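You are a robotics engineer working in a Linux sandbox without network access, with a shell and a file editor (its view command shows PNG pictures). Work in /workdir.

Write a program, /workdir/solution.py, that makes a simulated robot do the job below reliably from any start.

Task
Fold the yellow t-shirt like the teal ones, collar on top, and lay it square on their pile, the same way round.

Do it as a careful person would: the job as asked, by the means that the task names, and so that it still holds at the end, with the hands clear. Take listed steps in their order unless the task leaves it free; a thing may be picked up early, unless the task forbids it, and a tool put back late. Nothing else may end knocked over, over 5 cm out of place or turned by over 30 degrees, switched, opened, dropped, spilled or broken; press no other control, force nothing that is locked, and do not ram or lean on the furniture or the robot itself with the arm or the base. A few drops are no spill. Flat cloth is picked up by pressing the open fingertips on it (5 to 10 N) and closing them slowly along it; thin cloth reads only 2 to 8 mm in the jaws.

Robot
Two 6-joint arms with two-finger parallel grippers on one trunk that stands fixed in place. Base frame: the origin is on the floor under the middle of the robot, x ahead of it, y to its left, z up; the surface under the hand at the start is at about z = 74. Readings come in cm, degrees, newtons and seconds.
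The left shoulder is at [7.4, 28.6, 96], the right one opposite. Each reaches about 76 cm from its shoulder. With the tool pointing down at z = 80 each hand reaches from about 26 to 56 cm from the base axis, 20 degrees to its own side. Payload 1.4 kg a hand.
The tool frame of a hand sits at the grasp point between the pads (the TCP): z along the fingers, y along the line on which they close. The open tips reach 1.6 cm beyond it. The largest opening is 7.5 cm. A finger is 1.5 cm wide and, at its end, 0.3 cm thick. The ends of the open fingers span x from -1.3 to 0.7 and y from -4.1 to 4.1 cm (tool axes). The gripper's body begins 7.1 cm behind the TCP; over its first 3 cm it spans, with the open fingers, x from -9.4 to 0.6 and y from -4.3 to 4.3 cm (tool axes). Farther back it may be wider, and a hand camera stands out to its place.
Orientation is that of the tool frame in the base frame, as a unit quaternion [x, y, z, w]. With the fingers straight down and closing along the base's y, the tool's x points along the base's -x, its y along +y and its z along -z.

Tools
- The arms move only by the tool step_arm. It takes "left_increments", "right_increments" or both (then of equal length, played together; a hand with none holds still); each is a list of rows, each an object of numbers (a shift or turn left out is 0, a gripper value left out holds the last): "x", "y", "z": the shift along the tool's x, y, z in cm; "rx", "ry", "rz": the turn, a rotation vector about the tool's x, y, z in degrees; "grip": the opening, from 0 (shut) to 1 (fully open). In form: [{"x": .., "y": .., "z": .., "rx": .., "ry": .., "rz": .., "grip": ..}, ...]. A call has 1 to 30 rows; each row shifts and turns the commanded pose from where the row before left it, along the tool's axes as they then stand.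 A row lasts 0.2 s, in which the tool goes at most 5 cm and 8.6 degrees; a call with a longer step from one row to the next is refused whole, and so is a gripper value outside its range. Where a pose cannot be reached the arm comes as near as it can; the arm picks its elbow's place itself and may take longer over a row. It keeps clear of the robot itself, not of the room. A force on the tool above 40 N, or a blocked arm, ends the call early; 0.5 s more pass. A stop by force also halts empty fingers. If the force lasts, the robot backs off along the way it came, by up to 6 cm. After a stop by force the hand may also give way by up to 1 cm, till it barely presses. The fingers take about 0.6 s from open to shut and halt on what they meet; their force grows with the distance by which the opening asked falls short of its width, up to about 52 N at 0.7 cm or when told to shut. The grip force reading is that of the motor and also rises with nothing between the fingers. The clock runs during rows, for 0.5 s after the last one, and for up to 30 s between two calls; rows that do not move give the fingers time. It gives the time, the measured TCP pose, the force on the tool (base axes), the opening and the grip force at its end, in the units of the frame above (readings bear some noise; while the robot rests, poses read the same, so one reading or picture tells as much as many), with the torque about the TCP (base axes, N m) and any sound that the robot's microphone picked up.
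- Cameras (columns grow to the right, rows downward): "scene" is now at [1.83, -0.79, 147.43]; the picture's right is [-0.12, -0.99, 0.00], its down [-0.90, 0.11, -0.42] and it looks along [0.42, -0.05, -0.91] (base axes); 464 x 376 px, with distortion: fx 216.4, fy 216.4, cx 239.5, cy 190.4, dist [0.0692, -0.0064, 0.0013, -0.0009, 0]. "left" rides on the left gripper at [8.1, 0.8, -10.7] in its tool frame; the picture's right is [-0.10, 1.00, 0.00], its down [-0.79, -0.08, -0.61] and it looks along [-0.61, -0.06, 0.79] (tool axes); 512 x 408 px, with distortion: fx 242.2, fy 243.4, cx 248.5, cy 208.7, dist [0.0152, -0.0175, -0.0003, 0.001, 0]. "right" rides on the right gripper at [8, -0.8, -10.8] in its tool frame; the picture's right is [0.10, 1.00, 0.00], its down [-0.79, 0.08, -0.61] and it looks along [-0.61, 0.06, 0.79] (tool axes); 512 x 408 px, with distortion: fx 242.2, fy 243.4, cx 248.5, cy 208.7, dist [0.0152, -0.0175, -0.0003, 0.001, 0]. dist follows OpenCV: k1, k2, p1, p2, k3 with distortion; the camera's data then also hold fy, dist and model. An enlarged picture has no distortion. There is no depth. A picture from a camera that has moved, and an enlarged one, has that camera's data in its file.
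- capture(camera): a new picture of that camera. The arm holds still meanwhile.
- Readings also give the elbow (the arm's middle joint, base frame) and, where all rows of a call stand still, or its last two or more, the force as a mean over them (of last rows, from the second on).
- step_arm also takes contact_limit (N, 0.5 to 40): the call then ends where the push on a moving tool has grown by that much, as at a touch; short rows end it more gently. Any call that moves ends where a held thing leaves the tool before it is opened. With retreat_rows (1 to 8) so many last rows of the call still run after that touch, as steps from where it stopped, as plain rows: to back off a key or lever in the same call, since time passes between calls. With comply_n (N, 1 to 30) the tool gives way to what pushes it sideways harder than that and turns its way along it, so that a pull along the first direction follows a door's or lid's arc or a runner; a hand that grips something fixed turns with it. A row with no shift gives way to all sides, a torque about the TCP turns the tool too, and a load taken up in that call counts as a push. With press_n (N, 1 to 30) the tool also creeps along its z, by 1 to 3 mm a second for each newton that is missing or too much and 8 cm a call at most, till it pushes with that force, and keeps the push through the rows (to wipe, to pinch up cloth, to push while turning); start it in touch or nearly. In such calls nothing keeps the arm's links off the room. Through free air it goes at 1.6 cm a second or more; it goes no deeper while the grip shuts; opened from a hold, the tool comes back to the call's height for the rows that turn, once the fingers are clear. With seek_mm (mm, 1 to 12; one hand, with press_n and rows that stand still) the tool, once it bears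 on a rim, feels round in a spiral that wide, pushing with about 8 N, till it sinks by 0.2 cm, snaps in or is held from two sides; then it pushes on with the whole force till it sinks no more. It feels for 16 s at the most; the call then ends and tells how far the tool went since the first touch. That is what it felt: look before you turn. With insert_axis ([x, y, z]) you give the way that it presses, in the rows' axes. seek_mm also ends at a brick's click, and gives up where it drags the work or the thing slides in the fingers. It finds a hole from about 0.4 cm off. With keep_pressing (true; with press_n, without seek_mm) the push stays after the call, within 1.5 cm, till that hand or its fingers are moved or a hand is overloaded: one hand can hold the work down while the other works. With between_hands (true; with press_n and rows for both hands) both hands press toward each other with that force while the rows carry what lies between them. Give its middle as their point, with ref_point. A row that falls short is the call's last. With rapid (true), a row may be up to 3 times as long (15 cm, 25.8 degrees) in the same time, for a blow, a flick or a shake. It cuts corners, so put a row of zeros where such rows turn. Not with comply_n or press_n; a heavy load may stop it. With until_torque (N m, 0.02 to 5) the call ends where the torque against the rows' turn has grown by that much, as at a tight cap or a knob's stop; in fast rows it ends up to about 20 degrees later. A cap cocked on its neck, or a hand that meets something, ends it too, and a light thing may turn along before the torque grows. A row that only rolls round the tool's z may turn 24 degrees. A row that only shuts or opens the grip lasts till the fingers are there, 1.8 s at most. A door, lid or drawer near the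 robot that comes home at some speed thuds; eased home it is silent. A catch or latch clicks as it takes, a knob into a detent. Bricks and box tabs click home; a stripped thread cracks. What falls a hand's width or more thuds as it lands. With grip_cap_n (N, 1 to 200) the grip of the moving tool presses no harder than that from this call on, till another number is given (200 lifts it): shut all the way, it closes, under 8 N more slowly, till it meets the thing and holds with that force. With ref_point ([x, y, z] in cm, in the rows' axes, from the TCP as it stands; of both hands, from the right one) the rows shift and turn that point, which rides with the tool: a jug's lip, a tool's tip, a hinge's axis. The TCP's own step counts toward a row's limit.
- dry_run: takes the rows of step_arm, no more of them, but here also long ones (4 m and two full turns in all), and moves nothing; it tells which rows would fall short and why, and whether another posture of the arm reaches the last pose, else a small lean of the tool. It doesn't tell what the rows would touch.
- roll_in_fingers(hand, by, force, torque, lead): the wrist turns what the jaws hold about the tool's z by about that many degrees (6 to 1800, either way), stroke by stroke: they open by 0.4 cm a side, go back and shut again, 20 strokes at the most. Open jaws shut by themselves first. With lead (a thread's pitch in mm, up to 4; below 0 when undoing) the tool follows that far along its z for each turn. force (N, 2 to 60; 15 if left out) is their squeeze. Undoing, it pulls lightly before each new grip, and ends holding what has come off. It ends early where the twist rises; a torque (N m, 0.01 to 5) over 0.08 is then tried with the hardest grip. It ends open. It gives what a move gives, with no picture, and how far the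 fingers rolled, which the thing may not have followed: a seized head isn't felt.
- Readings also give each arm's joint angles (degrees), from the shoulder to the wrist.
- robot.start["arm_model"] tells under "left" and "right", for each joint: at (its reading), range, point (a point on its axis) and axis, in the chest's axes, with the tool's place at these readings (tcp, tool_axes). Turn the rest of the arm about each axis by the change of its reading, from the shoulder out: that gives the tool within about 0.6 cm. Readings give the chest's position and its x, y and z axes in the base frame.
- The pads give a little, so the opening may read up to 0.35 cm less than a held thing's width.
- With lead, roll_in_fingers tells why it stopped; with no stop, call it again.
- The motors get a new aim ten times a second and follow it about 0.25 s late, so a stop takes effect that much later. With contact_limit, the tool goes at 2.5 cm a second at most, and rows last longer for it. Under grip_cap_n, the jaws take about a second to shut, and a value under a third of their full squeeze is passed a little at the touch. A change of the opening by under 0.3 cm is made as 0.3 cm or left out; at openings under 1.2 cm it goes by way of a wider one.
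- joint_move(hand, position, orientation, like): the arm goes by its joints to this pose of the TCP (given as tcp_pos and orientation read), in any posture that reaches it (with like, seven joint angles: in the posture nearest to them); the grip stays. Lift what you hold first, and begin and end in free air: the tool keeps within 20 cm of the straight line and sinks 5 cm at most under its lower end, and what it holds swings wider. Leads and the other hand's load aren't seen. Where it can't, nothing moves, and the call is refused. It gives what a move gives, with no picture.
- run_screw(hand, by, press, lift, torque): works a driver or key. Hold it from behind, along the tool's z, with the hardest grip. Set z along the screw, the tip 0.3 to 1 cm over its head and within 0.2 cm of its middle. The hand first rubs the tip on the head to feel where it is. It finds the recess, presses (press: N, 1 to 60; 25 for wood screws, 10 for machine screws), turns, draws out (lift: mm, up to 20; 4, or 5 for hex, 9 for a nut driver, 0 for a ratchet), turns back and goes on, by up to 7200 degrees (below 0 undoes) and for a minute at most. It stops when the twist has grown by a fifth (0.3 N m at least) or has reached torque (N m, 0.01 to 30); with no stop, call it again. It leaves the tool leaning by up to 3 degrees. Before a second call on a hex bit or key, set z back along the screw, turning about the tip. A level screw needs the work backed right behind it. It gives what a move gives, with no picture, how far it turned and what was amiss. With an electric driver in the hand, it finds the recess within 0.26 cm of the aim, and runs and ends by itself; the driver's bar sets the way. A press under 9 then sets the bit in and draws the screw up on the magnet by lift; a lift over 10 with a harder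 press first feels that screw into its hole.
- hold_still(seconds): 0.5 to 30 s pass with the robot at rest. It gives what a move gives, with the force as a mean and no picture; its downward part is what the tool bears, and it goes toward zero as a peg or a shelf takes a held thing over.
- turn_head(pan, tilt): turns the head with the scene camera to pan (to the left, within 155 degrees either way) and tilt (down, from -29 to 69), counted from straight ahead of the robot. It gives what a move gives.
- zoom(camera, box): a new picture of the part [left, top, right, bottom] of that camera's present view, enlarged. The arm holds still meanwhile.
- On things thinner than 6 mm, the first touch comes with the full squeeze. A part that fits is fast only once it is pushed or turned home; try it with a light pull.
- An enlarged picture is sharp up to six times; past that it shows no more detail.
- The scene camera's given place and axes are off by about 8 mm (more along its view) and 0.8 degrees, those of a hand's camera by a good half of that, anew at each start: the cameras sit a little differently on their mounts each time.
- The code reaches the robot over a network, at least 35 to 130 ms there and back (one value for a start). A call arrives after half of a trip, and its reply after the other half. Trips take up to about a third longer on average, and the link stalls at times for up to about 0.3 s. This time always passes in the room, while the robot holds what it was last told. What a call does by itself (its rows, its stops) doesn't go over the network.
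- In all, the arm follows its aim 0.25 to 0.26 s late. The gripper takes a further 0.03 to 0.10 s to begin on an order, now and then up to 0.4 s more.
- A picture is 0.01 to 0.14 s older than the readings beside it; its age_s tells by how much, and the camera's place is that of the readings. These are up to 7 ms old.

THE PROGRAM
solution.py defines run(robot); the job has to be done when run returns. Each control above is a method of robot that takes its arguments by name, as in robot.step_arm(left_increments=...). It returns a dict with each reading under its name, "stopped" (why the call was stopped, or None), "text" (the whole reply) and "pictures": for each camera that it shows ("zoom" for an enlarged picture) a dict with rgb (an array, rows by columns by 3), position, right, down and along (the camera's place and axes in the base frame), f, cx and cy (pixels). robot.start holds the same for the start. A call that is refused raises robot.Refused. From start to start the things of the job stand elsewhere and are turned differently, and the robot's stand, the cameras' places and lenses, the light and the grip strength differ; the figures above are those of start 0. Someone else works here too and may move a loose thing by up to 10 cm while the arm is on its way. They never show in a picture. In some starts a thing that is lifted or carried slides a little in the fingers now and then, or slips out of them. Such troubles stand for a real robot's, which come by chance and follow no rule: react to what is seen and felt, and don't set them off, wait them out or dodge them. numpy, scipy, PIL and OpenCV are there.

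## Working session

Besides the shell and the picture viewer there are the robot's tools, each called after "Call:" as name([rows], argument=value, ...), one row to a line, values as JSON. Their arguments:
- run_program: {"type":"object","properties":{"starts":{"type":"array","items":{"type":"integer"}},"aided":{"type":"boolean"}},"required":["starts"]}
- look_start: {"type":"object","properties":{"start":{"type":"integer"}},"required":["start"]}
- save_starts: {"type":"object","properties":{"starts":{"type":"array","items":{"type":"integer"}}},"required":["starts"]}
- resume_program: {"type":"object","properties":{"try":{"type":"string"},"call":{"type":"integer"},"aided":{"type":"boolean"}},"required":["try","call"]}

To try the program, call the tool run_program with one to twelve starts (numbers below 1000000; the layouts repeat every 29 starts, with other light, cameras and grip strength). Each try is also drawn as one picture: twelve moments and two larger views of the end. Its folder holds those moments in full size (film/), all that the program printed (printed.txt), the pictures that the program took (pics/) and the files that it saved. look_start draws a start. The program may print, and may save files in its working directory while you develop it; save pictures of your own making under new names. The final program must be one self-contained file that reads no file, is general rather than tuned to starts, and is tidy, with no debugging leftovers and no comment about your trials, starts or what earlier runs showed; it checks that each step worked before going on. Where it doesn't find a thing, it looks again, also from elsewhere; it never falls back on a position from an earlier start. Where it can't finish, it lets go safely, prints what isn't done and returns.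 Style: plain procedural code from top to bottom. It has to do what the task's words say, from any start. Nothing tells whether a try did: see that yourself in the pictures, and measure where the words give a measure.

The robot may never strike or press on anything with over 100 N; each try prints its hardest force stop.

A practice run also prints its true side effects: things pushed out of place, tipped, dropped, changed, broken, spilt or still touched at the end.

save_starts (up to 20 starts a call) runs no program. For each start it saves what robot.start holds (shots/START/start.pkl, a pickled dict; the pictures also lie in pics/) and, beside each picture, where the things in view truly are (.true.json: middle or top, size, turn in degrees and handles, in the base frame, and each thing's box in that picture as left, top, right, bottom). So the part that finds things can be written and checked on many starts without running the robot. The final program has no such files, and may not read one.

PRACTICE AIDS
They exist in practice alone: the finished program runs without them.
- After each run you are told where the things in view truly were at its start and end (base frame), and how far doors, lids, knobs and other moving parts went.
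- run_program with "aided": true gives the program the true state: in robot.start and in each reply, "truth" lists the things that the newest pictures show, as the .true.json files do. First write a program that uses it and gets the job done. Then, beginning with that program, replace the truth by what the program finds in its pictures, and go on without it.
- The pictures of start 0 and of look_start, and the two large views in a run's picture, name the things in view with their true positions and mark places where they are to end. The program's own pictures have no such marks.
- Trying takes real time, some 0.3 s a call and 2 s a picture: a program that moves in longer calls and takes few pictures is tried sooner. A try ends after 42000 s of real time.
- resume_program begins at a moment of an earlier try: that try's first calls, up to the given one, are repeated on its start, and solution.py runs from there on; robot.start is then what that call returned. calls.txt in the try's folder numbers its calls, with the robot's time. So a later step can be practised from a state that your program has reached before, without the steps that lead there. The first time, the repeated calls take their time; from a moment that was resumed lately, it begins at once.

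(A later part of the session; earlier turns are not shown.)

```bash
cd /workdir; cat src/e_steps.py
```

```text
# -------------------------------------------------------------- side folds


def square_up(mask, frame, corners):
    """Slide the shirt to the middle, hem toward the robot; tells whether it had to be moved."""
    def goal():
        return clear_of_pile((ahead_of_robot(44), 0.0), corners - [20, 0], 5.5, 4)

    centre = place(frame, 20, 0)
    shift = goal()[0] - centre
    if abs(shift[0]) + abs(frame[1]) / 3 < 3 and abs(shift[1]) < 2.5:
        return False
    u, spots = 20 + 8 * shift[0] / max(np.linalg.norm(shift), 3), {}
    for hand in HANDS:
        v, yaw = min(12 * SIDE[hand], corners[:, 1].max() - 2.5), frame[1] - 15 * SIDE[hand]
        spots[hand] = place(frame, u, v, 0.2), tool(yaw, 15, yaw)
    press_on(mask, spots, 3.0, 6)
    slide(HANDS, (centre, frame[1]), goal())
    return True


def take_sleeve_across(hand, mask, frame):
    """Take a cuff across the back, which folds that whole side over with it.

    The cuff rises toward the hem, which lifts the hem's corner, and then pulls that corner over."""
    side, inside = SIDE[hand], local(frame, cells(mask)) * [1, SIDE[hand]]

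    def pose(u, v, height, yaw, lean, toward):
        return place(frame, u, side * v, height), tool(frame[1] + side * yaw, lean, frame[1] + side * toward)

    other, own = extent(inside, 1, 26, 30)
    second = other > -11.5
    fold = HALF_WIDTH + second * 0.6 * (other + HALF_WIDTH)
    flare = second * np.clip(other - extent(inside, 1, 1, 5)[0] + 0.3, -1, 1)
    # If the cuff is already on its way in, the hand takes whichever edge stands out most.
    v, u, yaw = (22.5, 28, 32) if own > 21 else max((own, 27, 5), (extent(inside, 1, 10, 14)[1], 12, 5))
    point, axes = pose(u, v, 0.2, yaw, 6, yaw)
    inward = -side * axes[:, 1]
    edge = edge_near(mask, point, inward)
    pinch(mask, {hand: (edge, inward, axes)}, 3.2, 2.3)

    u, v = local(frame, edge + 2.3 * inward) * [1, side]
    bend = np.interp(v, [12, 19], [0.3, 2.2])
    goal = on_readings({hand: pose(u + 0.7 + 0.6 * flare, 2 * fold + bend - v, 2.7, 19, 32, -8)})
    (start, first), (end, last), path = state["aim"][hand], goal[hand], []
    for t in fractions(14):
        across, arch = 0.35 * t + 0.65 * (1 - np.cos(np.pi * t)) / 2, 0.41 * np.linalg.norm(end - start)
        tip = start + (end - start) * [across, across, t**3] + arch * np.sin(np.pi * t) * UP
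        tip += np.interp(t, [0, 0.15, 0.45, 0.78, 1], [0, -1.5, -2.2, 0.3, 0]) * unit(frame[1])
        path.append(within_reach(hand, tip, blend(first, last, t)))
    carry({hand: path})
    truth()  #DBG
    stroke_off(goal, unit(frame[1] - 90 * side), 2.3, ((0, 0), (0.3, 0), (1.1, -0.3), (2.2, -0.5), (3.2, -0.4), (3.8, 1), (3.8, 4), (3, 7)))


def fold_side(hand):
    mask = find("yellow")
    before, after = (outline(SPREAD, *[HALF_WIDTH] * (HANDS.index(hand) + done)) for done in (0, 1))
    frame, seen, excess = fit_outline(mask, after, (-15, 15))
    note("   after seen %.2f excess %.1f" % (seen, excess)); truth()  #DBG
    if seen > 0.45 and excess < 2.5:
        note("   widths", [extent(local(frame, cells(mask)), 1, u - 1, u + 1).round(1) for u in (3, 12, 20, 34)])  #DBG
        return True
    frame, seen, excess = fit_outline(mask, before, range(-90, 91, 45))
    if seen < 0.5 or excess > 4:
        raise Trouble("the shirt does not lie flat")
    frame = fit_outline(mask, outline(SPREAD), [frame[1]], frame[0])[0]
    note("   before", frame[0].round(1), "%.1f seen %.2f excess %.1f" % (frame[1], seen, excess))  #DBG
    if not square_up(mask, frame, before):
        take_sleeve_across(hand, mask, frame)
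    park()
    return False


# --------------------------------------------------------------- cross fold


def turn_round(mask):
    """Turn the strip a quarter turn further toward collar first; tells whether it had to be moved."""
    strip = outline(SPREAD, HALF_WIDTH, HALF_WIDTH)
    frame, seen, excess = fit_outline(mask, strip, state["heading"] + np.array([-40, 0, 40]))
    note("   strip", frame[0].round(1), "%.1f seen %.2f excess %.1f" % (frame[1], seen, excess)); truth()  #DBG
    if seen < 0.4 or excess > 6:
        raise Trouble("the folded sides have come undone")
    centre, heading = place(frame, 19.5, 0), frame[1]
    first = heading > -58
    goal = clear_of_pile((ahead_of_robot(44), -90.0) if first else (ahead_of_robot(46), -180.0), [(0, 0)], 24, 7)
    if abs(heading + 180) < 12 and np.linalg.norm(goal[0] - centre) < 4:
        return False
    v, yaws = (5.7, (0, 90)) if first else (-5.7, (90, 180))
    lean = np.interp(crowding(), [0.5, 4], [15, 21])
    spots = {hand: (place((centre, heading), -7.5 * SIDE[hand], v * SIDE[hand], 0.2), tool(yaw, lean, yaw))
             for hand, yaw in zip(HANDS, max(heading, -180) + np.array(yaws))}
    press_on(mask, spots, 1.5, 5, height=0.5)
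    state["heading"] = (heading + goal[1]) / 2
    slide(HANDS, (centre, heading), goal)
    return True


def lay_collar_on_hem(mask):
    """Take the strip by its shoulders, draw it toward the robot and lay the collar on the hem."""
    frame, _ = square_frame(mask)
    note("   half", frame[0].round(1), "%.1f length %.1f" % (frame[1], _)); truth()  #DBG
    heading, inside, grips = frame[1], local(frame, cells(mask)), {}

    def axes(hand, lean, apart):
        # The closer the fingertips, the further the wrists lean away from each other.
        yaw, apart = heading - 90 * SIDE[hand], apart - crowding()
        return leaning(lean, heading + 180) @ tool(yaw, np.interp(apart, [10, 14], [31, 20.5]), yaw)

    def stop(u, v, height, lean):
        apart = across["left"] - across["right"]
        return on_readings({hand: (place(frame, u, v + across[hand], height), axes(hand, lean, apart)) for hand in HANDS})

    shoulders = extent(inside, 1, 3, 6)
    span = max(np.ptp(shoulders) - 3.9, 12)
    for hand in HANDS:
        v = shoulders.mean() + span / 2 * SIDE[hand]
        u = extent(inside, 0, v, v + 0.8 * SIDE[hand])[0]
        grips[hand] = place(frame, u, v, 0.2), unit(heading), axes(hand, -7, span)
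    pinch(mask, grips, 4.4, 3.3, height=0.5)
    across = {hand: local(frame, tip_on_map(hand))[1] + 0.8 * SIDE[hand] for hand in HANDS}
    back = (ahead_of_robot(20.5) - frame[0])[0]
    carry(route([stop(3, 0, 4, 0), stop(0, 0, 12, -8), stop(back, 0, 15.5, -20)], step=3))

    lying = local(frame, cells(footprint(zoom_on(place(frame, 15, 0), 20), "yellow", [0.6])))
    hem = extent(lying, 0, -6, 6)[1]
    # The collar goes a little to the left, since it creeps to the right on the way onto the pile.
    aside = np.clip(extent(lying, 1, hem - 5, hem - 1.5).mean() - shoulders.mean(), -3, 3) + 0.9
    note("   hem %.1f aside %.1f" % (hem, aside), extent(lying, 1, hem - 5, hem - 1.5), shoulders); truth(); cap(*HANDS)  #DBG
    end = stop(hem - 1.3, aside, 2.8, 32)
    # The way is low enough that the sleeves cannot swing open, and high enough not to drag the lower half.
    way = (22, 14, -5), (16, 10.3, 12), (6.5, 10.3, 25), (2.9, 7, 30)
    carry(route([*(stop(hem - short, aside * min(1, 6 / short), height, lean) for short, height, lean in way), end], step=3.5))
    zoom_on(place(frame, 12, 0), 16); cap(*HANDS)  #DBG
    stroke_off(end, unit(heading), 2.5, ((0.1, 0), (0.3, 0), (1, -0.1), (2, -0.3), (3, -0.3), (3.5, 1.2), (3.5, 4), (2.5, 7)))


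def fold_in_half():
    mask = find("yellow")
    if max(cv2.minAreaRect(cells(mask).astype("f4"))[1]) < FOLDED_LENGTH + 4:
        return True
    if not turn_round(mask):
        lay_collar_on_hem(mask)
    park()
    return False


# ------------------------------------------------------------ onto the pile

# Where the hand halts to look: how far to the left of the pile's middle and how high, the same
# for the shirt's trailing edge, and the twist of the hand for each degree that this edge is turned.
# Lower, the shirt would drag the top of the pile along; higher, its upper half would slump.
HALTS = (12, 8.5, 23.3, 1.2, 1.3), (4.8, 12.2, 15.5, 2.0, 1.0), (-1.2, 13.3, 11.9, 4.2, 1.0)
PATS = (7, 6.5), (-2.5, -6.8), (4.5, -6.8)


def find_packet(floor):
    """Footprint and frame of the folded shirt, whose outline is learnt when it is first seen."""
    mask = find("yellow", (floor + 0.5, floor + (2.5 if floor else 1.5)))
    if "packet" not in state:
        frame, length = square_frame(mask)
        note("   packet length %.1f" % length)  #DBG
        rim = cv2.convexHull(local(frame, cells(mask)).astype("f4"))[:, 0]
        state.update(packet=rim - [length / 2, 0], heading=frame[1])
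    frame, seen, excess = fit_outline(mask, state["packet"], state["heading"] + np.array([-15, 15]))
    note("   packet", frame[0].round(1), "%.1f seen %.2f excess %.1f" % (frame[1], seen, excess)); truth()  #DBG
    if seen < 0.4 or excess > 3.5:
        raise Trouble("the folded shirt has lost its shape")
    state["heading"] = frame[1]
    return mask, frame


def line_up(mask, frame, target):
    """Slide the folded shirt to the left of the pile, in line with it; tells whether it had to be moved."""
    u, v = local(target, frame[0])
    slack = 1 + 0.7 * state["slides"]
    if abs(u) < 1.3 * slack and 23 < v < 28 and abs(frame[1] - target[1]) < 6 * slack:
        return False
    goal = place(target, 0, 25), target[1]
    yaw = heading_of(goal[0] - SHOULDER["right"]) + frame[1] - goal[1]
    lean = np.interp(frame[0][0], [24, 32, 44, 60], [-18, 0, 0, 25])
    press_on(mask, {"right": (place(frame, -0.3, 0, 0.9), tool(yaw, lean, yaw))}, FULL_OPENING, 4, height=1.0)
    state["heading"] = (frame[1] + goal[1]) / 2
    slide(["right"], frame, goal, 6 if state["slides"] else 3)
    state["slides"] += 1
    return True


def trailing_edge(target, height):
    """Where the middle of the drawn shirt's left edge lies in the pile's frame, and how it is turned."""
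    points = local(target, cells(footprint(zoom_on(place(target, 0, 8), 22), "yellow", [height])))
    left = extent(points, 1, -12, 12)[1]
    near, far = extent(points, 0, left - 7, left)
    along = np.linspace(near + 2.5, far - 4, 10)
    slope, middle = np.polyfit(along, [extent(points, 1, u - 0.5, u + 0.5)[1] for u in along], 1)
    note("   trailing v %.1f turn %.1f near %.1f far %.1f" % (middle, np.degrees(np.arctan(slope)), near, far)); truth()  #DBG
    return far - max(far - near, FOLDED_LENGTH - 1) / 2, middle, np.degrees(np.arctan(slope))


def draw_onto_pile(mask, frame, floor):
    """Draw the folded shirt by the middle of its right edge up onto the pile; a twist of the hand steers it."""
    target, twist = state["target"], 0.0
    pitch = np.clip(2 * (target[0][0] - 35), -15, 20)
    along = np.interp(pitch, [-12, 20], [-0.5, 1.4])

    def axes(heading, lean):
        return leaning(lean, heading + 90) @ tool(heading, pitch, heading)

    def stop(u, v, height, lean):
        tip = place(target, u, v, height) - state["offset"]["right"]
        poses = [(tip, axes(target[1] + twist, angle)) for angle in range(lean, -40, -1)]
        return {"right": next((pose for pose in poses if in_reach("right", pose)), poses[-1])}

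    inward = unit(frame[1] + 90)
    edge = edge_near(mask, place(frame, 0.9 + 0.03 * pitch, -HALF_WIDTH, floor + 0.2), inward)
    pinch(mask, {"right": (edge, inward, axes(frame[1], 12))}, 4.6, 3.6, height=floor + 1)
    if not floor and was_moved(zoom_on(target[0], 22), "teal", state["pile"], 2.5):
        raise Trouble("the pile was moved")

    u, v = local(target, tip_on_map("right"))
    stops, lags, surplus, state["drawn"] = [stop(u, v - 2, floor + 3, 25)], [], 0.0, True
    for v, height, edge_v, edge_height, gain in [halt for halt in HALTS if halt[0] < v + 3] or HALTS[-1:]:
        carry(route([*stops, stop(along, v - 0.68 * surplus, height + 0.35 * surplus, 30)], step=2.3))
        ahead, left, skew = trailing_edge(target, edge_height)
        stops, twist = [], np.clip(twist - gain * (skew - 1), -30, 30)
        along += 0.3 * np.clip(0.75 - ahead - 0.18 * skew, -2, 2)
        lags.append(np.clip(surplus + left - edge_v, -1.5, 2))
        surplus = np.mean(lags)

    # The shirt comes down taut, like a lid that is hinged on the pile's left edge.
    v = np.interp(pitch, [-15, -5, 15], [-6.6, -6.9, -7.1]) - surplus
    way = (3.3 + 0.3 * surplus, 12.9 + 0.3 * surplus, 23), (1.3, 10, 14), (0, PILE_HEIGHT + 2.3, 3)
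    arc = [stop(along, v + short, height, lean) for short, height, lean in way]
    note("   twist %.1f v %.1f along %.1f" % (twist, v, along), *np.round(lags, 1)); cap("right")  #DBG
    carry(route(arc, step=1.5))
    zoom_on(target[0], 18); cap("right"); truth()  #DBG
    stroke_off(arc[-1], unit(target[1] + twist - 90), 4.6, ((0.8, 0), (1.8, 0), (2.3, 0.1), (2.8, 0.6), (3.2, 2), (3.2, 5)))


def pat_flat(frame):
    """Pat down the edges of the shirt on the pile, where the fingers have puffed them up."""
    stops, yaw = [], heading_of(frame[0] - SHOULDER["right"])
    for u, v in PATS:
        spot = place(frame, u, v, PILE_HEIGHT + 7)
        above = on_readings({"right": (spot, tool(yaw, np.interp(spot[0], [23, 32], [-24, 0]), yaw))})
        stops += [shifted(above, -depth * UP) for depth in (0, 3, 4.6, 4.6, 0)]
    play(route(stops, 1.5, step=3.2))
    for dv in (-2, 2): play(route([{'right': within_reach('right', place(frame, -4, dv, 22), tool(frame[1]))}], 7.5)); state['robot'].zoom(camera='right', box=[70, 0, 430, 290])  #DBG


def lay_on_pile():
    if state["drawn"]:
        park(right=state["clear"])
        mask, frame = find_packet(PILE_HEIGHT)
        (u, v), skew = local(state["target"], frame[0]), frame[1] - state["target"][1]
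        note("   laid %.1f %.1f %.1f" % (u, v, skew))  #DBG
        if v < 2:
            if abs(u) > 2.5 or v < -3 or abs(skew) > 15:
                raise Trouble("the shirt does not lie square on the pile")
            if state["patted"]:
                return True
            state["patted"] = True
            pat_flat(state["target"])
            return False
        if v < 13:
            draw_onto_pile(mask, frame, PILE_HEIGHT)
            return False
    pile = find_pile()
    clear_of_stand = np.interp(pile[0][0], [27.5, 30], [0.5, 0])
    state.update(target=(place(pile, clear_of_stand, 0), pile[1]), drawn=False)
    park(right=CLEAR_SPOTS[0])
    mask, frame = find_packet(0)
    if not line_up(mask, frame, state["target"]):
        draw_onto_pile(mask, frame, 0)
    return False


# --------------------------------------------------------------------- job


def look_round():
    """Find the pile and the shirt, and set the map's scale by the span of the sleeves."""
    find_pile()
    park()
    mask = find("yellow")
    frame, seen, _ = fit_outline(mask, outline(SPREAD), range(-90, 91, 45))
    shortfall = SLEEVE_SPAN / np.ptp(extent(local(frame, cells(mask)), 1, 29, 31)) - 1
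    note("   shortfall %.3f seen %.2f" % (shortfall, seen))  #DBG
    if seen > 0.6 and abs(shortfall) < 0.06:
        state["head_error"] = shortfall * (state["scene"]["position"][2] - TABLE)
    return True


def let_go():
    """Open the fingers and take the hands away."""
    for _ in range(3):
        state["reading"] = state["robot"].hold_still(seconds=0.5)
        state["aim"] = {hand: measured(hand) for hand in HANDS}
        try:
            play(route([shifted(aims(), 0.8 * UP)], 3.5, step=0.3))
            park()
            return
        except (Trouble, state["robot"].Refused) as trouble:
            print(f"While letting go: {trouble}")


# Each step looks first. It returns True if it sees its work done, and else does the next part of it.
STEPS = (
    ("finding the shirts", look_round),
    ("folding the left side", fold_side, "left"),
    ("folding the right side", fold_side, "right"),
    ("folding it in half", fold_in_half),
    ("laying it on the pile", lay_on_pile),
)


def complete(name, step, *arguments):
    """Repeat a step until it sees its work done; tells whether it got there."""
    troubles = 0
    for _ in range(10):
        try:
            checkpoint([s[0] for s in STEPS].index(name))  #DBG
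            if step(*arguments):
                return True
        except (Trouble, state["robot"].Refused) as trouble:
            print(f"While {name}: {trouble}")
            note("TROUBLE", name, trouble); cap("scene", *HANDS)  #DBG
            let_go()
            troubles += 1
            if troubles == 5:
                break
    return False


def run(robot):
    state.update(robot=robot, heading=0.0, head_error=0.0, clear=CLEAR_SPOTS[0], slides=0, drawn=False, patted=False)
    state.update(mounts={hand: [] for hand in HANDS}, offset={hand: np.zeros(3) for hand in HANDS})
    state["reading"] = robot.turn_head(pan=-15, tilt=65)
    state["aim"] = {hand: measured(hand) for hand in HANDS}
    for number, step in enumerate(STEPS):
        if skipped(number): continue  #DBG
        if not complete(*step):
            print("Not done:", ", ".join(name for name, *_ in STEPS[number:]))
            return
```

```bash
cd /workdir; cp old/solution_054.py solution.py; ls runs | tail -50; cat dev/loc.py; cat dev/m.py; nproc; df -h . | tail -1
```

```text
053_start281
053_start286
054_start295
054_start298
054_start300
054_start303
054_start304
054_start305
054_start306
054_start311
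054_start312
054_start314
054_start316
054_start317
055_start319
055_start320
055_start321
055_start322
055_start323
055_start325
055_start326
055_start328
055_start330
055_start331
055_start342
055_start344
056_start261
056_start267
056_start275
056_start281
056_start295
056_start303
056_start319
056_start323
056_start325
056_start328
056_start331
056_start344
057_start295
057_start300
057_start303
057_start306
057_start316
057_start319
057_start323
057_start325
057_start328
057_start331
057_start342
057_start344
exec(open('/workdir/dev/h.py').read())
ims=[]
for f in sys.argv[1:]:
    k=pickle.load(open(f,'rb')); p=k['picture']; tip,axes,e=k['tip'],k['axes'],k['error']; im=p['rgb'].copy()
    for u,v in rim_pixels(p,(tip,axes),k['gap']): cv2.circle(im,(int(u),int(v)),1,(255,0,0),-1)
    m=k['mask']; P=np.c_[cells(m&~ndimage.binary_erosion(m))[::2],np.zeros(len(cells(m&~ndimage.binary_erosion(m))[::2]))+74+k['height']]
    Q=tip+(P-tip-e[:3])@turn(e[3:])
    for u,v in project(p,Q):
        if abs(u)<2000 and abs(v)<2000: cv2.circle(im,(int(u),int(v)),1,(0,0,255),-1)
    cv2.putText(im,f[5:]+' '+k['hand']+str(e.round(1)),(2,12),0,.4,(255,0,0)); ims.append(im)
while len(ims)%3: ims.append(ims[0]*0)
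cv2.imwrite('pics/a.png',np.vstack([np.hstack(ims[i:i+3]) for i in range(0,len(ims),3)])[...,::-1])
# measure the end: m.py run:x,y,yaw (true top teal at the end) ...
exec(open('/workdir/dev/h.py').read())
def fixed(pic,e):
    R=turn(e[3:]); return {**pic,'position':pic['position']+e[:3],**{k:R@pic[k] for k in ('right','down','along')}}
def rim(pic,col):
    m=colours(pic); lab,n=ndimage.label(ndimage.binary_opening(m[col],iterations=2)); c=ndimage.binary_fill_holes(lab==1+np.argmax(np.bincount(lab.ravel())[1:]))
    ok=ndimage.binary_dilation(ndimage.binary_opening(m['pale']|(m['teal'] if col=='yellow' else False),iterations=2),iterations=5)
    return np.argwhere(c&~ndimage.binary_erosion(c,border_value=1)&ok)[:,::-1].astype(float),c
def calibrate(d):
    s=int(d.split('start')[-1])%29; tj=json.load(open(f'shots/{s}/pics/000_scene.true.json')); tj=tj if isinstance(tj,list) else tj.get('things',tj)
    if sum('size' in t for t in tj)<2:
        for s2 in (s,s+29,s+58):
            for c in ('scene','right'):
                f=f'shots/{s2}/pics/000_{c}.true.json'
                if os.path.exists(f):
                    t2=json.load(open(f)); t2=t2 if isinstance(t2,list) else t2.get('things',t2)
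                    if sum('size' in t for t in t2)==2: tj=[t for t in tj if 'size' not in t]+[t for t in t2 if 'size' in t]
    fr=shot(s)[1]; zs=[load(p) for p in sorted(glob.glob(d+'/pics/*zoom.png'))[:5]]
    mid=lambda p,c: colours(p)[c][p['rgb'].shape[0]//2,p['rgb'].shape[1]//2]
    py=[p for p in zs if mid(p,'yellow')][0]; pt=max([p for p in zs if mid(p,'teal')],key=lambda p: colours(p)['teal'].sum()/p['f']**2)
    sets=[(py,rim(py,'yellow')[0][::8],[np.array([place(fr,u,v,.2) for u,v in outline(SPREAD)])]),
          (pt,rim(pt,'teal')[0][::8],[np.array([place((t['centre'],t['yaw']+90),u,v,t['centre'][2]-74+h) for u,v in outline(FOLDED)*1.035+[.15,0]]) for t in tj if 'size' in t for h in (-.5,.4)])]
    def res(e):
        r=[]
        for pic,px,polys in sets:
            P=[project(fixed(pic,e),q).astype('f4') for q in polys]; k=85/pic['f']
            r+=[max(cv2.pointPolygonTest(q,tuple(x),True) for q in P)*k/.3 for x in px]
        r=np.array(r); return np.r_[.5*np.sign(r)*np.sqrt(np.log1p((r/S)**2))*S,e/[.8,.8,1.6,.8,.8,.8]]
    e=np.zeros(6)
    for S in (8,2,1): e=optimize.least_squares(lambda x:res(x-1),e+1,diff_step=2e-2,max_nfev=15).x-1
    return e
if __name__=='__main__':
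  ims=[]
  for a in sys.argv[1:]:
    a=a.split(':'); d=sorted(glob.glob('runs/*'+a[0]))[-1]; x,y,w=map(float,a[1].split(',')); fr=(np.array([x,y,74]),w+90)
    e=calibrate(sorted(glob.glob('runs/*'+a[2]))[-1] if len(a)>2 else d); pic=fixed(load(sorted(glob.glob(d+'/pics/*zoom.png'))[-1]),e)
    s=16; U,V=np.meshgrid(15-np.arange(30*s)/s,15-np.arange(30*s)/s,indexing='ij')
    def view(z,img):
        uv=project(pic,fr[0]+U[...,None]*unit(fr[1])+V[...,None]*unit(fr[1]+90)+z*UP).astype('f4'); return cv2.remap(img,uv[...,0],uv[...,1],cv2.INTER_LINEAR)
    c=rim(pic,'yellow')[1].astype('f4'); m=(view(4.7,c)>.5)&(view(5.5,c)>.5); im=view(5.2,pic['rgb'])
    u,v=U[m],V[m]; ul,vl=np.percentile(u,[.1,99.9]),np.percentile(v,[.1,99.9])
    rows=[(V[i][m[i]].min(),V[i][m[i]].max()) for i in range(len(m)) if m[i].sum()>8*s]; cols=[(U[:,j][m[:,j]].min(),U[:,j][m[:,j]].max()) for j in range(len(m)) if m[:,j].sum()>8*s]
    vm,um=np.median(rows,0),np.median(cols,0); r=cv2.minAreaRect(np.c_[u,v].astype('f4')); ang=(r[2]+45)%90-45
    print(d[5:],'cam',e.round(1),'\n   outer u %.1f..%.1f (%.1f) v %.1f..%.1f (%.1f) | median u %.1f..%.1f (%.1f) v %.1f..%.1f (%.1f) | turn %.0f fill %.2f'%(*ul,np.ptp(ul),*vl,np.ptp(vl),*um,np.ptp(um),*vm,np.ptp(vm),ang,m.sum()/s/s/np.prod(r[1])))
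    cv2.rectangle(im,(int(6*s),int(5.05*s)),(int(24*s),int(24.95*s)),(0,0,255),1); im[m&~ndimage.binary_erosion(m)]=(255,0,0)
    cv2.putText(im,d[5:],(2,12),0,.45,(255,0,0)); ims.append(im)
  n=min(4,len(ims))
  while len(ims)%n: ims.append(ims[0]*0)
  cv2.imwrite('pics/a.png',np.vstack([np.hstack(ims[i:i+n]) for i in range(0,len(ims),n)])[...,::-1])
2
/dev/vda        252G  4.4G   77G   6% /
```

```bash
cd /workdir; cat runs/057_start323/log.txt | cut -c1-220 | grep -n -B12 -A6 -i "TROUBLE" | head -80
```

```text
116-   half [26.9 -0.8 74. ] 2.3 length 39.8
117-   truth {'centre': [44.3, 1.2, 74.7], 'top_z': 76.4, 'own_corners': [[64.5, 8.0, 74.7], [63.8, -3.2, 74.6], [33.0, 5.0, 74.8], [34.7, -3.9, 75.6]], 'neck': [26.8, 1.2, 74.2]}
118-   truth {'centre': [33.3, -35.0, 77.0], 'size': [18.0, 19.9, 2.0], 'yaw': -92.0}
119-   truth {'centre': [32.7, -34.6, 75.0], 'size': [18.0, 19.9, 2.0], 'yaw': -95.0}
120- 1310  93.3 press_on l [27.8   5.74 78.69] err [ 0.15 -0.06 -0.01] 0.5deg F [0.2, 0.1, 0.9] gap 4.35 0.1 
121- 1310  93.3 press_on r [27.62 -5.85 78.87] err [-0.01 -0.1   0.17] 0.5deg F [0.2, 0.5, 0.1] gap 4.41 0.0 
122-   locate left [ 1.32  0.4  -0.27  5.62  1.66 -2.67] share 0.99 69 [-0.02 -0.25 -0.04]
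123-   locate right [ 0.43 -1.03  0.19  0.13  2.99 -2.59] share 0.99 83 [-0.01 -0.12  0.  ]
124- 1336  95.4 press_on l [27.36  6.1  75.55] err [0.17 0.02 0.25] 0.7deg F [-1.9, 1.0, 3.4] gap 4.35 0.0 stopped in row 4 (left hand): the force on the tool passed its limit at 40 N (the readings are from after the stop); 
125- 1336  95.4 press_on r [28.43 -6.76 75.5 ] err [-0.05 -0.06  0.19] 0.3deg F [-0.3, -0.4, -0.3] gap 4.41 0.1 stopped in row 4 (left hand): the force on the tool passed its limit at 40 N (the readings are from after the st
126-     > stops so far: 1, the hardest at 40 N
127-     > stopped in row 4 (left hand): the force on the tool passed its limit at 40 N (the readings are from after the stop); the commanded pose is now the measured one
128:TROUBLE folding it in half stopped in row 4 (left hand): the force on the tool passed its limit at 40 N (the readings are from after the stop); the commanded pose is now the measured one
129- 1409  98.1 let_go l [27.35  6.12 76.27] err [ 0.01  0.04 -0.08] 0.0deg F [-0.4, -0.3, -0.5] gap 3.45 0.1 
130- 1409  98.1 let_go r [28.45 -6.8  76.26] err [ 0.02 -0.05 -0.04] 0.1deg F [-0.4, 0.2, -1.1] gap 3.51 0.1 
131-     > stops so far: 1, the hardest at 40 N
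132- 1428 101.5 park l [33.12 32.94 91.  ] err [ 0.12 -0.06  0.  ] 0.5deg F [-1.6, -0.8, -0.8] gap 3.45 0.1 
133- 1428 101.5 park r [ 33.05 -29.03  91.01] err [ 0.05 -0.03  0.01] 0.2deg F [-1.1, -0.9, -0.3] gap 3.51 0.1 
134-     > stops so far: 1, the hardest at 40 N
```

```bash
cd /workdir; ls runs/055_start331 runs/057_start331 | head -80; ls dev; cat dev/lat.py; cat dev/hv.py; cat dev/h.py
```

```text
runs/055_start331:
calls.txt
film
film.png
pics
printed.txt
solution.py

runs/057_start331:
calls.txt
film
film.png
k01_loc.pkl
k02_loc.pkl
k03_loc.pkl
k04_loc.pkl
k05_loc.pkl
k06_loc.pkl
k07_loc.pkl
k08_loc.pkl
k09_loc.pkl
k10_loc.pkl
log.txt
pics
printed.txt
solution.py
state_001.1_0.z
state_006.1_1.z
state_023.0_1.z
state_023.0_2.z
state_039.3_2.z
state_039.3_3.z
state_055.4_3.z
state_071.4_3.z
state_094.1_3.z
state_094.1_4.z
state_111.2_4.z
state_132.6_4.z
state_143.7_4.z
big.py
cr.py
crop.py
dr.py
draw.py
e1.py
e2.py
e3.py
e4.py
ed.py
end.py
f.py
h.py
half.py
hv.py
inject.py
kin.py
l2.sh
l3.sh
lat.py
lay.py
lg.sh
lib0.py
lib1.py
loc.py
m.py
mk.sh
mock.py
nk.py
p.py
pats.py
per.py
pk.py
q.py
seq.py
shadow.py
sheet.py
sl.py
st.py
t1.py
t10.py
t11.py
t2.py
t3.py
t4.py
t5.py
t6.py
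t7.py
t8.py
t9.py
tt.py
vis0.py
w.py
x.sh
xv.sh
import re,glob,sys,numpy as np
np.set_printoptions(suppress=True,precision=1)
R=[]
for d in sorted(sum([glob.glob('runs/%s*'%a) for a in sys.argv[1:]],[])):
    try: L=open(d+'/log.txt').read().split('\n')
    except: continue
    def tr(i,key='neck'):
        for l in L[i:]:
            if l.startswith('   truth') and key in l: return eval(l[9:])
    def idx(p): return [i for i,l in enumerate(L) if l.startswith(p)]
    try:
        ih,ib=idx('   half')[-1],idx('   hem')[-1]; ip=[i for i in idx('   packet [') if i>ib]; it=idx('   trailing')[0]
        T=[tr(ih),tr(ib),tr(ip[0]),tr([i for i in ip if i<it][-1]),tr(ip[-1])]
    except Exception as e: continue
    hc=lambda t: np.mean(t['own_corners'][:2],0)[:2]
    ha=lambda t: np.arctan2(*(np.subtract(*t['own_corners'][:2]))[[1,0]])
    ax=hc(T[0])-np.array(T[0]['neck'][:2]); a0=np.arctan2(ax[1],ax[0])
    teal=[eval(l[9:]) for l in L[ip[-1]:] if l.startswith('   truth') and 'size' in l]; teal=[t for t in teal if t['centre'][2]>76]
    out=[]
    for k,t in enumerate(T):
        a=a0+ha(t)-ha(T[0])
        if k==4:
            if not teal: out.append(np.nan); continue
            a=np.radians(teal[0]['yaw']+90)
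        out.append((np.array(t['neck'][:2])-hc(t))@[-np.sin(a),np.cos(a)])
    m=re.match(r'   hem (\S+) aside (\S+) \[(.*?)\] \[(.*?)\]',L[ib]); hem=np.array(m[3].split(),float); sh=np.array(m[4].split(),float)
    hw=np.linalg.norm(np.subtract(*T[0]['own_corners'][:2])[:2])
    print(d[5:],'neck-hem: back %5.1f laid %5.1f slid %5.1f end %5.1f'%tuple(out[1:]),'| aside',m[2],'hemw %.1f shw %.1f corners %.1f'%(np.ptp(hem),np.ptp(sh),hw),'hem turn %.0f'%np.degrees(ha(T[2])-ha(T[0])),'hem moved',(hc(T[2])-hc(T[1])))
    R.append(out)
R=np.array(R); print(np.nanmean(R,0),np.nanstd(R,0)); ok=~np.isnan(R).any(1); print(np.corrcoef(R[ok,1:].T).round(2)); print('creep',np.mean(R[ok,4]-R[ok,2]),np.std(R[ok,4]-R[ok,2]))
# hand camera's top view at the end, in the pile's frame
exec(open('/workdir/dev/h.py').read())
import re
ims=[]
for a in sys.argv[1:]:
    d=sorted(glob.glob('runs/*'+a))[-1]
    m=re.findall(r'pile \[ *(\S+) +(\S+) +\S+ *\] (\S+)',open(d+'/log.txt').read())[-1]; fr=(np.array([float(m[0]),float(m[1]),74]),float(m[2]))
    pic=[p for p in map(load,sorted(glob.glob(d+'/pics/*zoom.png'))[-12:]) if p['position'][2]<130][-1]
    s=16; U,V=np.meshgrid(15-np.arange(30*s)/s,15-np.arange(30*s)/s,indexing='ij'); o=np.zeros(2)
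    for _ in range(2):
        uv=project(pic,fr[0]+(U+o[0])[...,None]*unit(fr[1])+(V+o[1])[...,None]*unit(fr[1]+90)+5.3*UP).astype('f4'); im=cv2.remap(pic['rgb'],uv[...,0],uv[...,1],cv2.INTER_LINEAR)
        k=largest(cv2.remap(colours(pic)['yellow'].astype('f4'),uv[...,0],uv[...,1],cv2.INTER_LINEAR)>.5); o+=[U[k].mean(),V[k].mean()]
    r=cv2.minAreaRect(np.argwhere(k)[:,::-1].astype('f4')); cv2.polylines(im,[cv2.boxPoints(r).astype('i4')],True,(0,0,255)); w,h=np.array(r[1])/s
    if abs((r[2]+90)%180-90)>45: w,h=h,w
    cv2.putText(im,d[5:]+' %.1f wide %.1f long fill %.2f'%(w,h,k.sum()/np.prod(r[1])),(2,14),0,.5,(255,0,0)); ims.append(im)
n=min(4,len(ims))
while len(ims)%n: ims.append(ims[0]*0)
cv2.imwrite('pics/a.png',np.vstack([np.hstack(ims[i:i+n]) for i in range(0,len(ims),n)])[...,::-1])
import json,glob,os,sys
os.chdir('/workdir')
for f in ('a_base','dbg','b_move','c_see'): exec(open(f'src/{f}.py').read())
note=print
def keep(*a,**k): pass
def load(p):
    d={k:(np.array(v) if isinstance(v,list) else v) for k,v in json.load(open(p.replace('.png','.json'))).items()}
    d['rgb']=cv2.imread(p)[...,::-1].copy(); return d
def top(pic,x0,x1,y0,y1,z=74.3,s=10,grid=5):
    X,Y=np.meshgrid(x1-np.arange(int((x1-x0)*s))/s,y1-np.arange(int((y1-y0)*s))/s,indexing='ij')
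    uv=project(pic,np.stack([X,Y,X*0+z],-1)).astype('f4')
    im=cv2.remap(pic['rgb'],uv[...,0],uv[...,1],cv2.INTER_CUBIC)
    if grid:
        for x in range(int(np.ceil(x0/grid))*grid,int(x1)+1,grid):
            r=min(int((x1-x)*s),im.shape[0]-1); im[r,::4]=(0,0,255); cv2.putText(im,str(x),(0,r),0,.35,(255,0,0))
        for y in range(int(np.ceil(y0/grid))*grid,int(y1)+1,grid):
            c=min(int((y1-y)*s),im.shape[1]-1); im[::4,c]=(0,0,255); cv2.putText(im,str(y),(c,10),0,.35,(255,0,0))
    return im
def shot(s):
    st=pickle.load(open(f'shots/{s}/start.pkl','rb'))
    tj=json.load(open(f'shots/{s}/pics/000_scene.true.json')); tj=tj if isinstance(tj,list) else tj.get('things',tj)
    pile=[(np.array(t['centre']),t['yaw']+90) for t in tj if 'size' in t and t['centre'][2]>76]
    y=[t for t in tj if 'neck' in t][0]; o=np.mean(y['own_corners'][:2],0)
    return st,(o,heading_of(np.array(y['neck'])-o)),pile[0] if pile else None
```

```bash
cd /workdir; A=""; for r in 056_start261 056_start267 056_start275 056_start281 056_start295 056_start303 056_start319 056_start323 056_start325 056_start328 056_start331 056_start344; do A="$A $r"; done; python3 dev/hv.py $A; cp pics/a.png pics/hv056.png; A=""; for r in runs/057*; do A="$A $(basename $r)"; done; python3 dev/hv.py $A; cp pics/a.png pics/hv057.png
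```

```text
Traceback (most recent call last):
  File "/workdir/dev/hv.py", line 8, in <module>
    pic=[p for p in map(load,sorted(glob.glob(d+'/pics/*zoom.png'))[-12:]) if p['position'][2]<130][-1]
        ~~~~~~~~~~~~~~~~~~~~~~~~~~~~~~~~~~~~~~~~~~~~~~~~~~~~~~~~~~~~~~~~~~~~~~~~~~~~~~~~~~~~~~~~~~~^^^^
IndexError: list index out of range
```

View /workdir/pics/hv057.png

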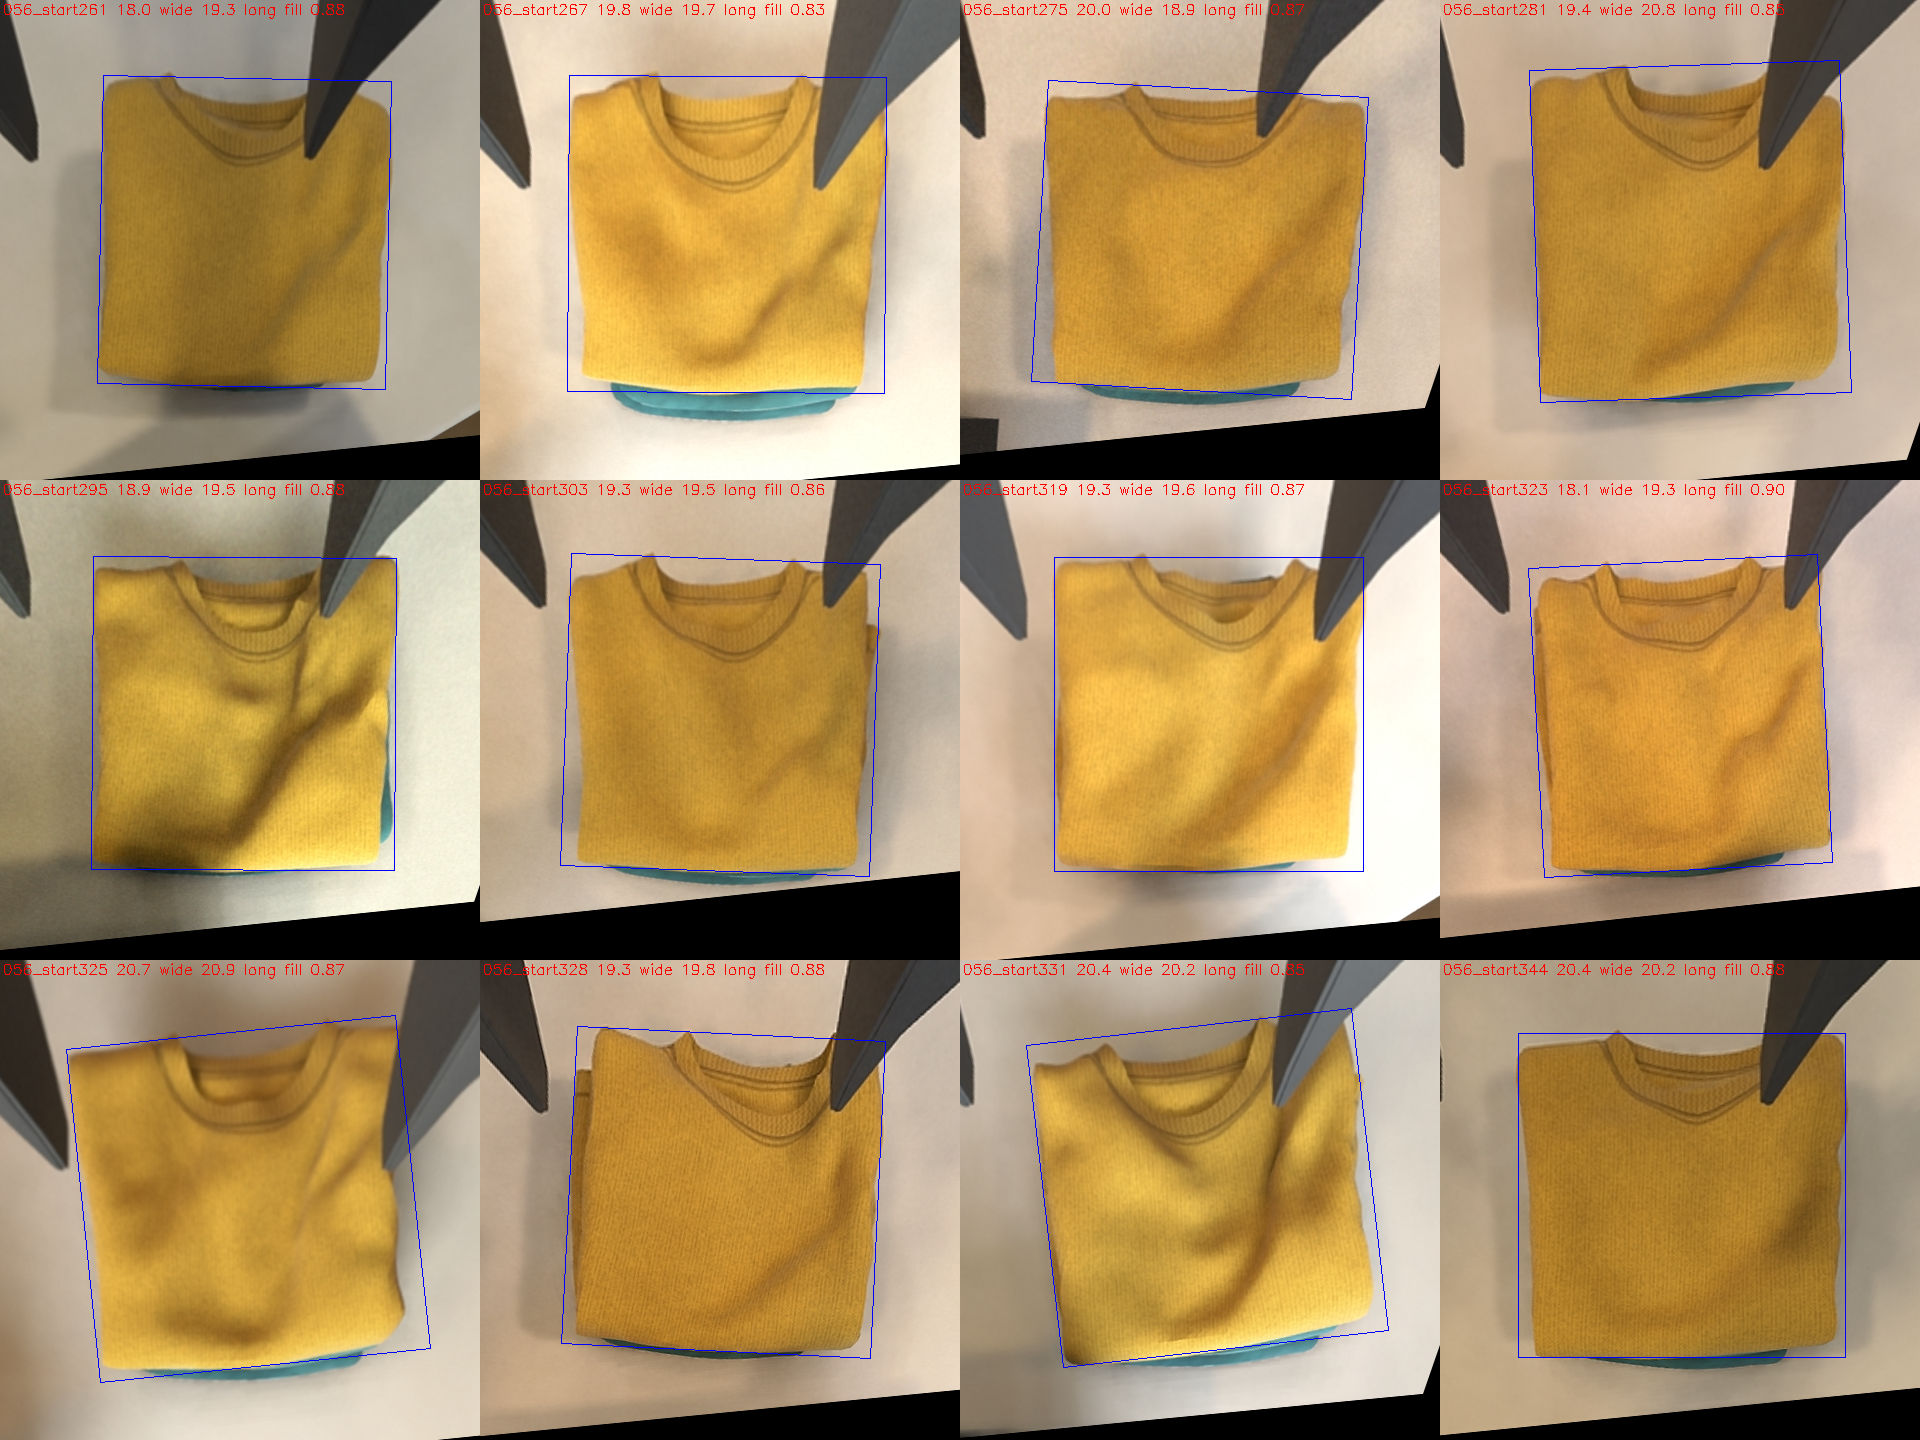

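```bash
cd /workdir; for r in runs/056*; do echo $r $(ls $r/pics | wc -l) $(ls $r/*.pkl 2>/dev/null | wc -l); done; ls runs | wc -l; ls runs/*/k*_loc.pkl | wc -l
```

```text
runs/056_start261 194 13
runs/056_start267 194 13
runs/056_start275 194 13
runs/056_start281 194 13
runs/056_start295 194 13
runs/056_start303 194 13
runs/056_start319 194 13
runs/056_start323 214 14
runs/056_start325 194 13
runs/056_start328 194 13
runs/056_start331 176 11
runs/056_start344 194 13
204
1587
```

```bash
cd /workdir; A=""; for r in 295 300 303 306 316 319 323 328 331 342; do A="$A 057_start$r"; done; python3 dev/hv.py $A; cp pics/a.png pics/hv057.png
```

```text
(no output)
```

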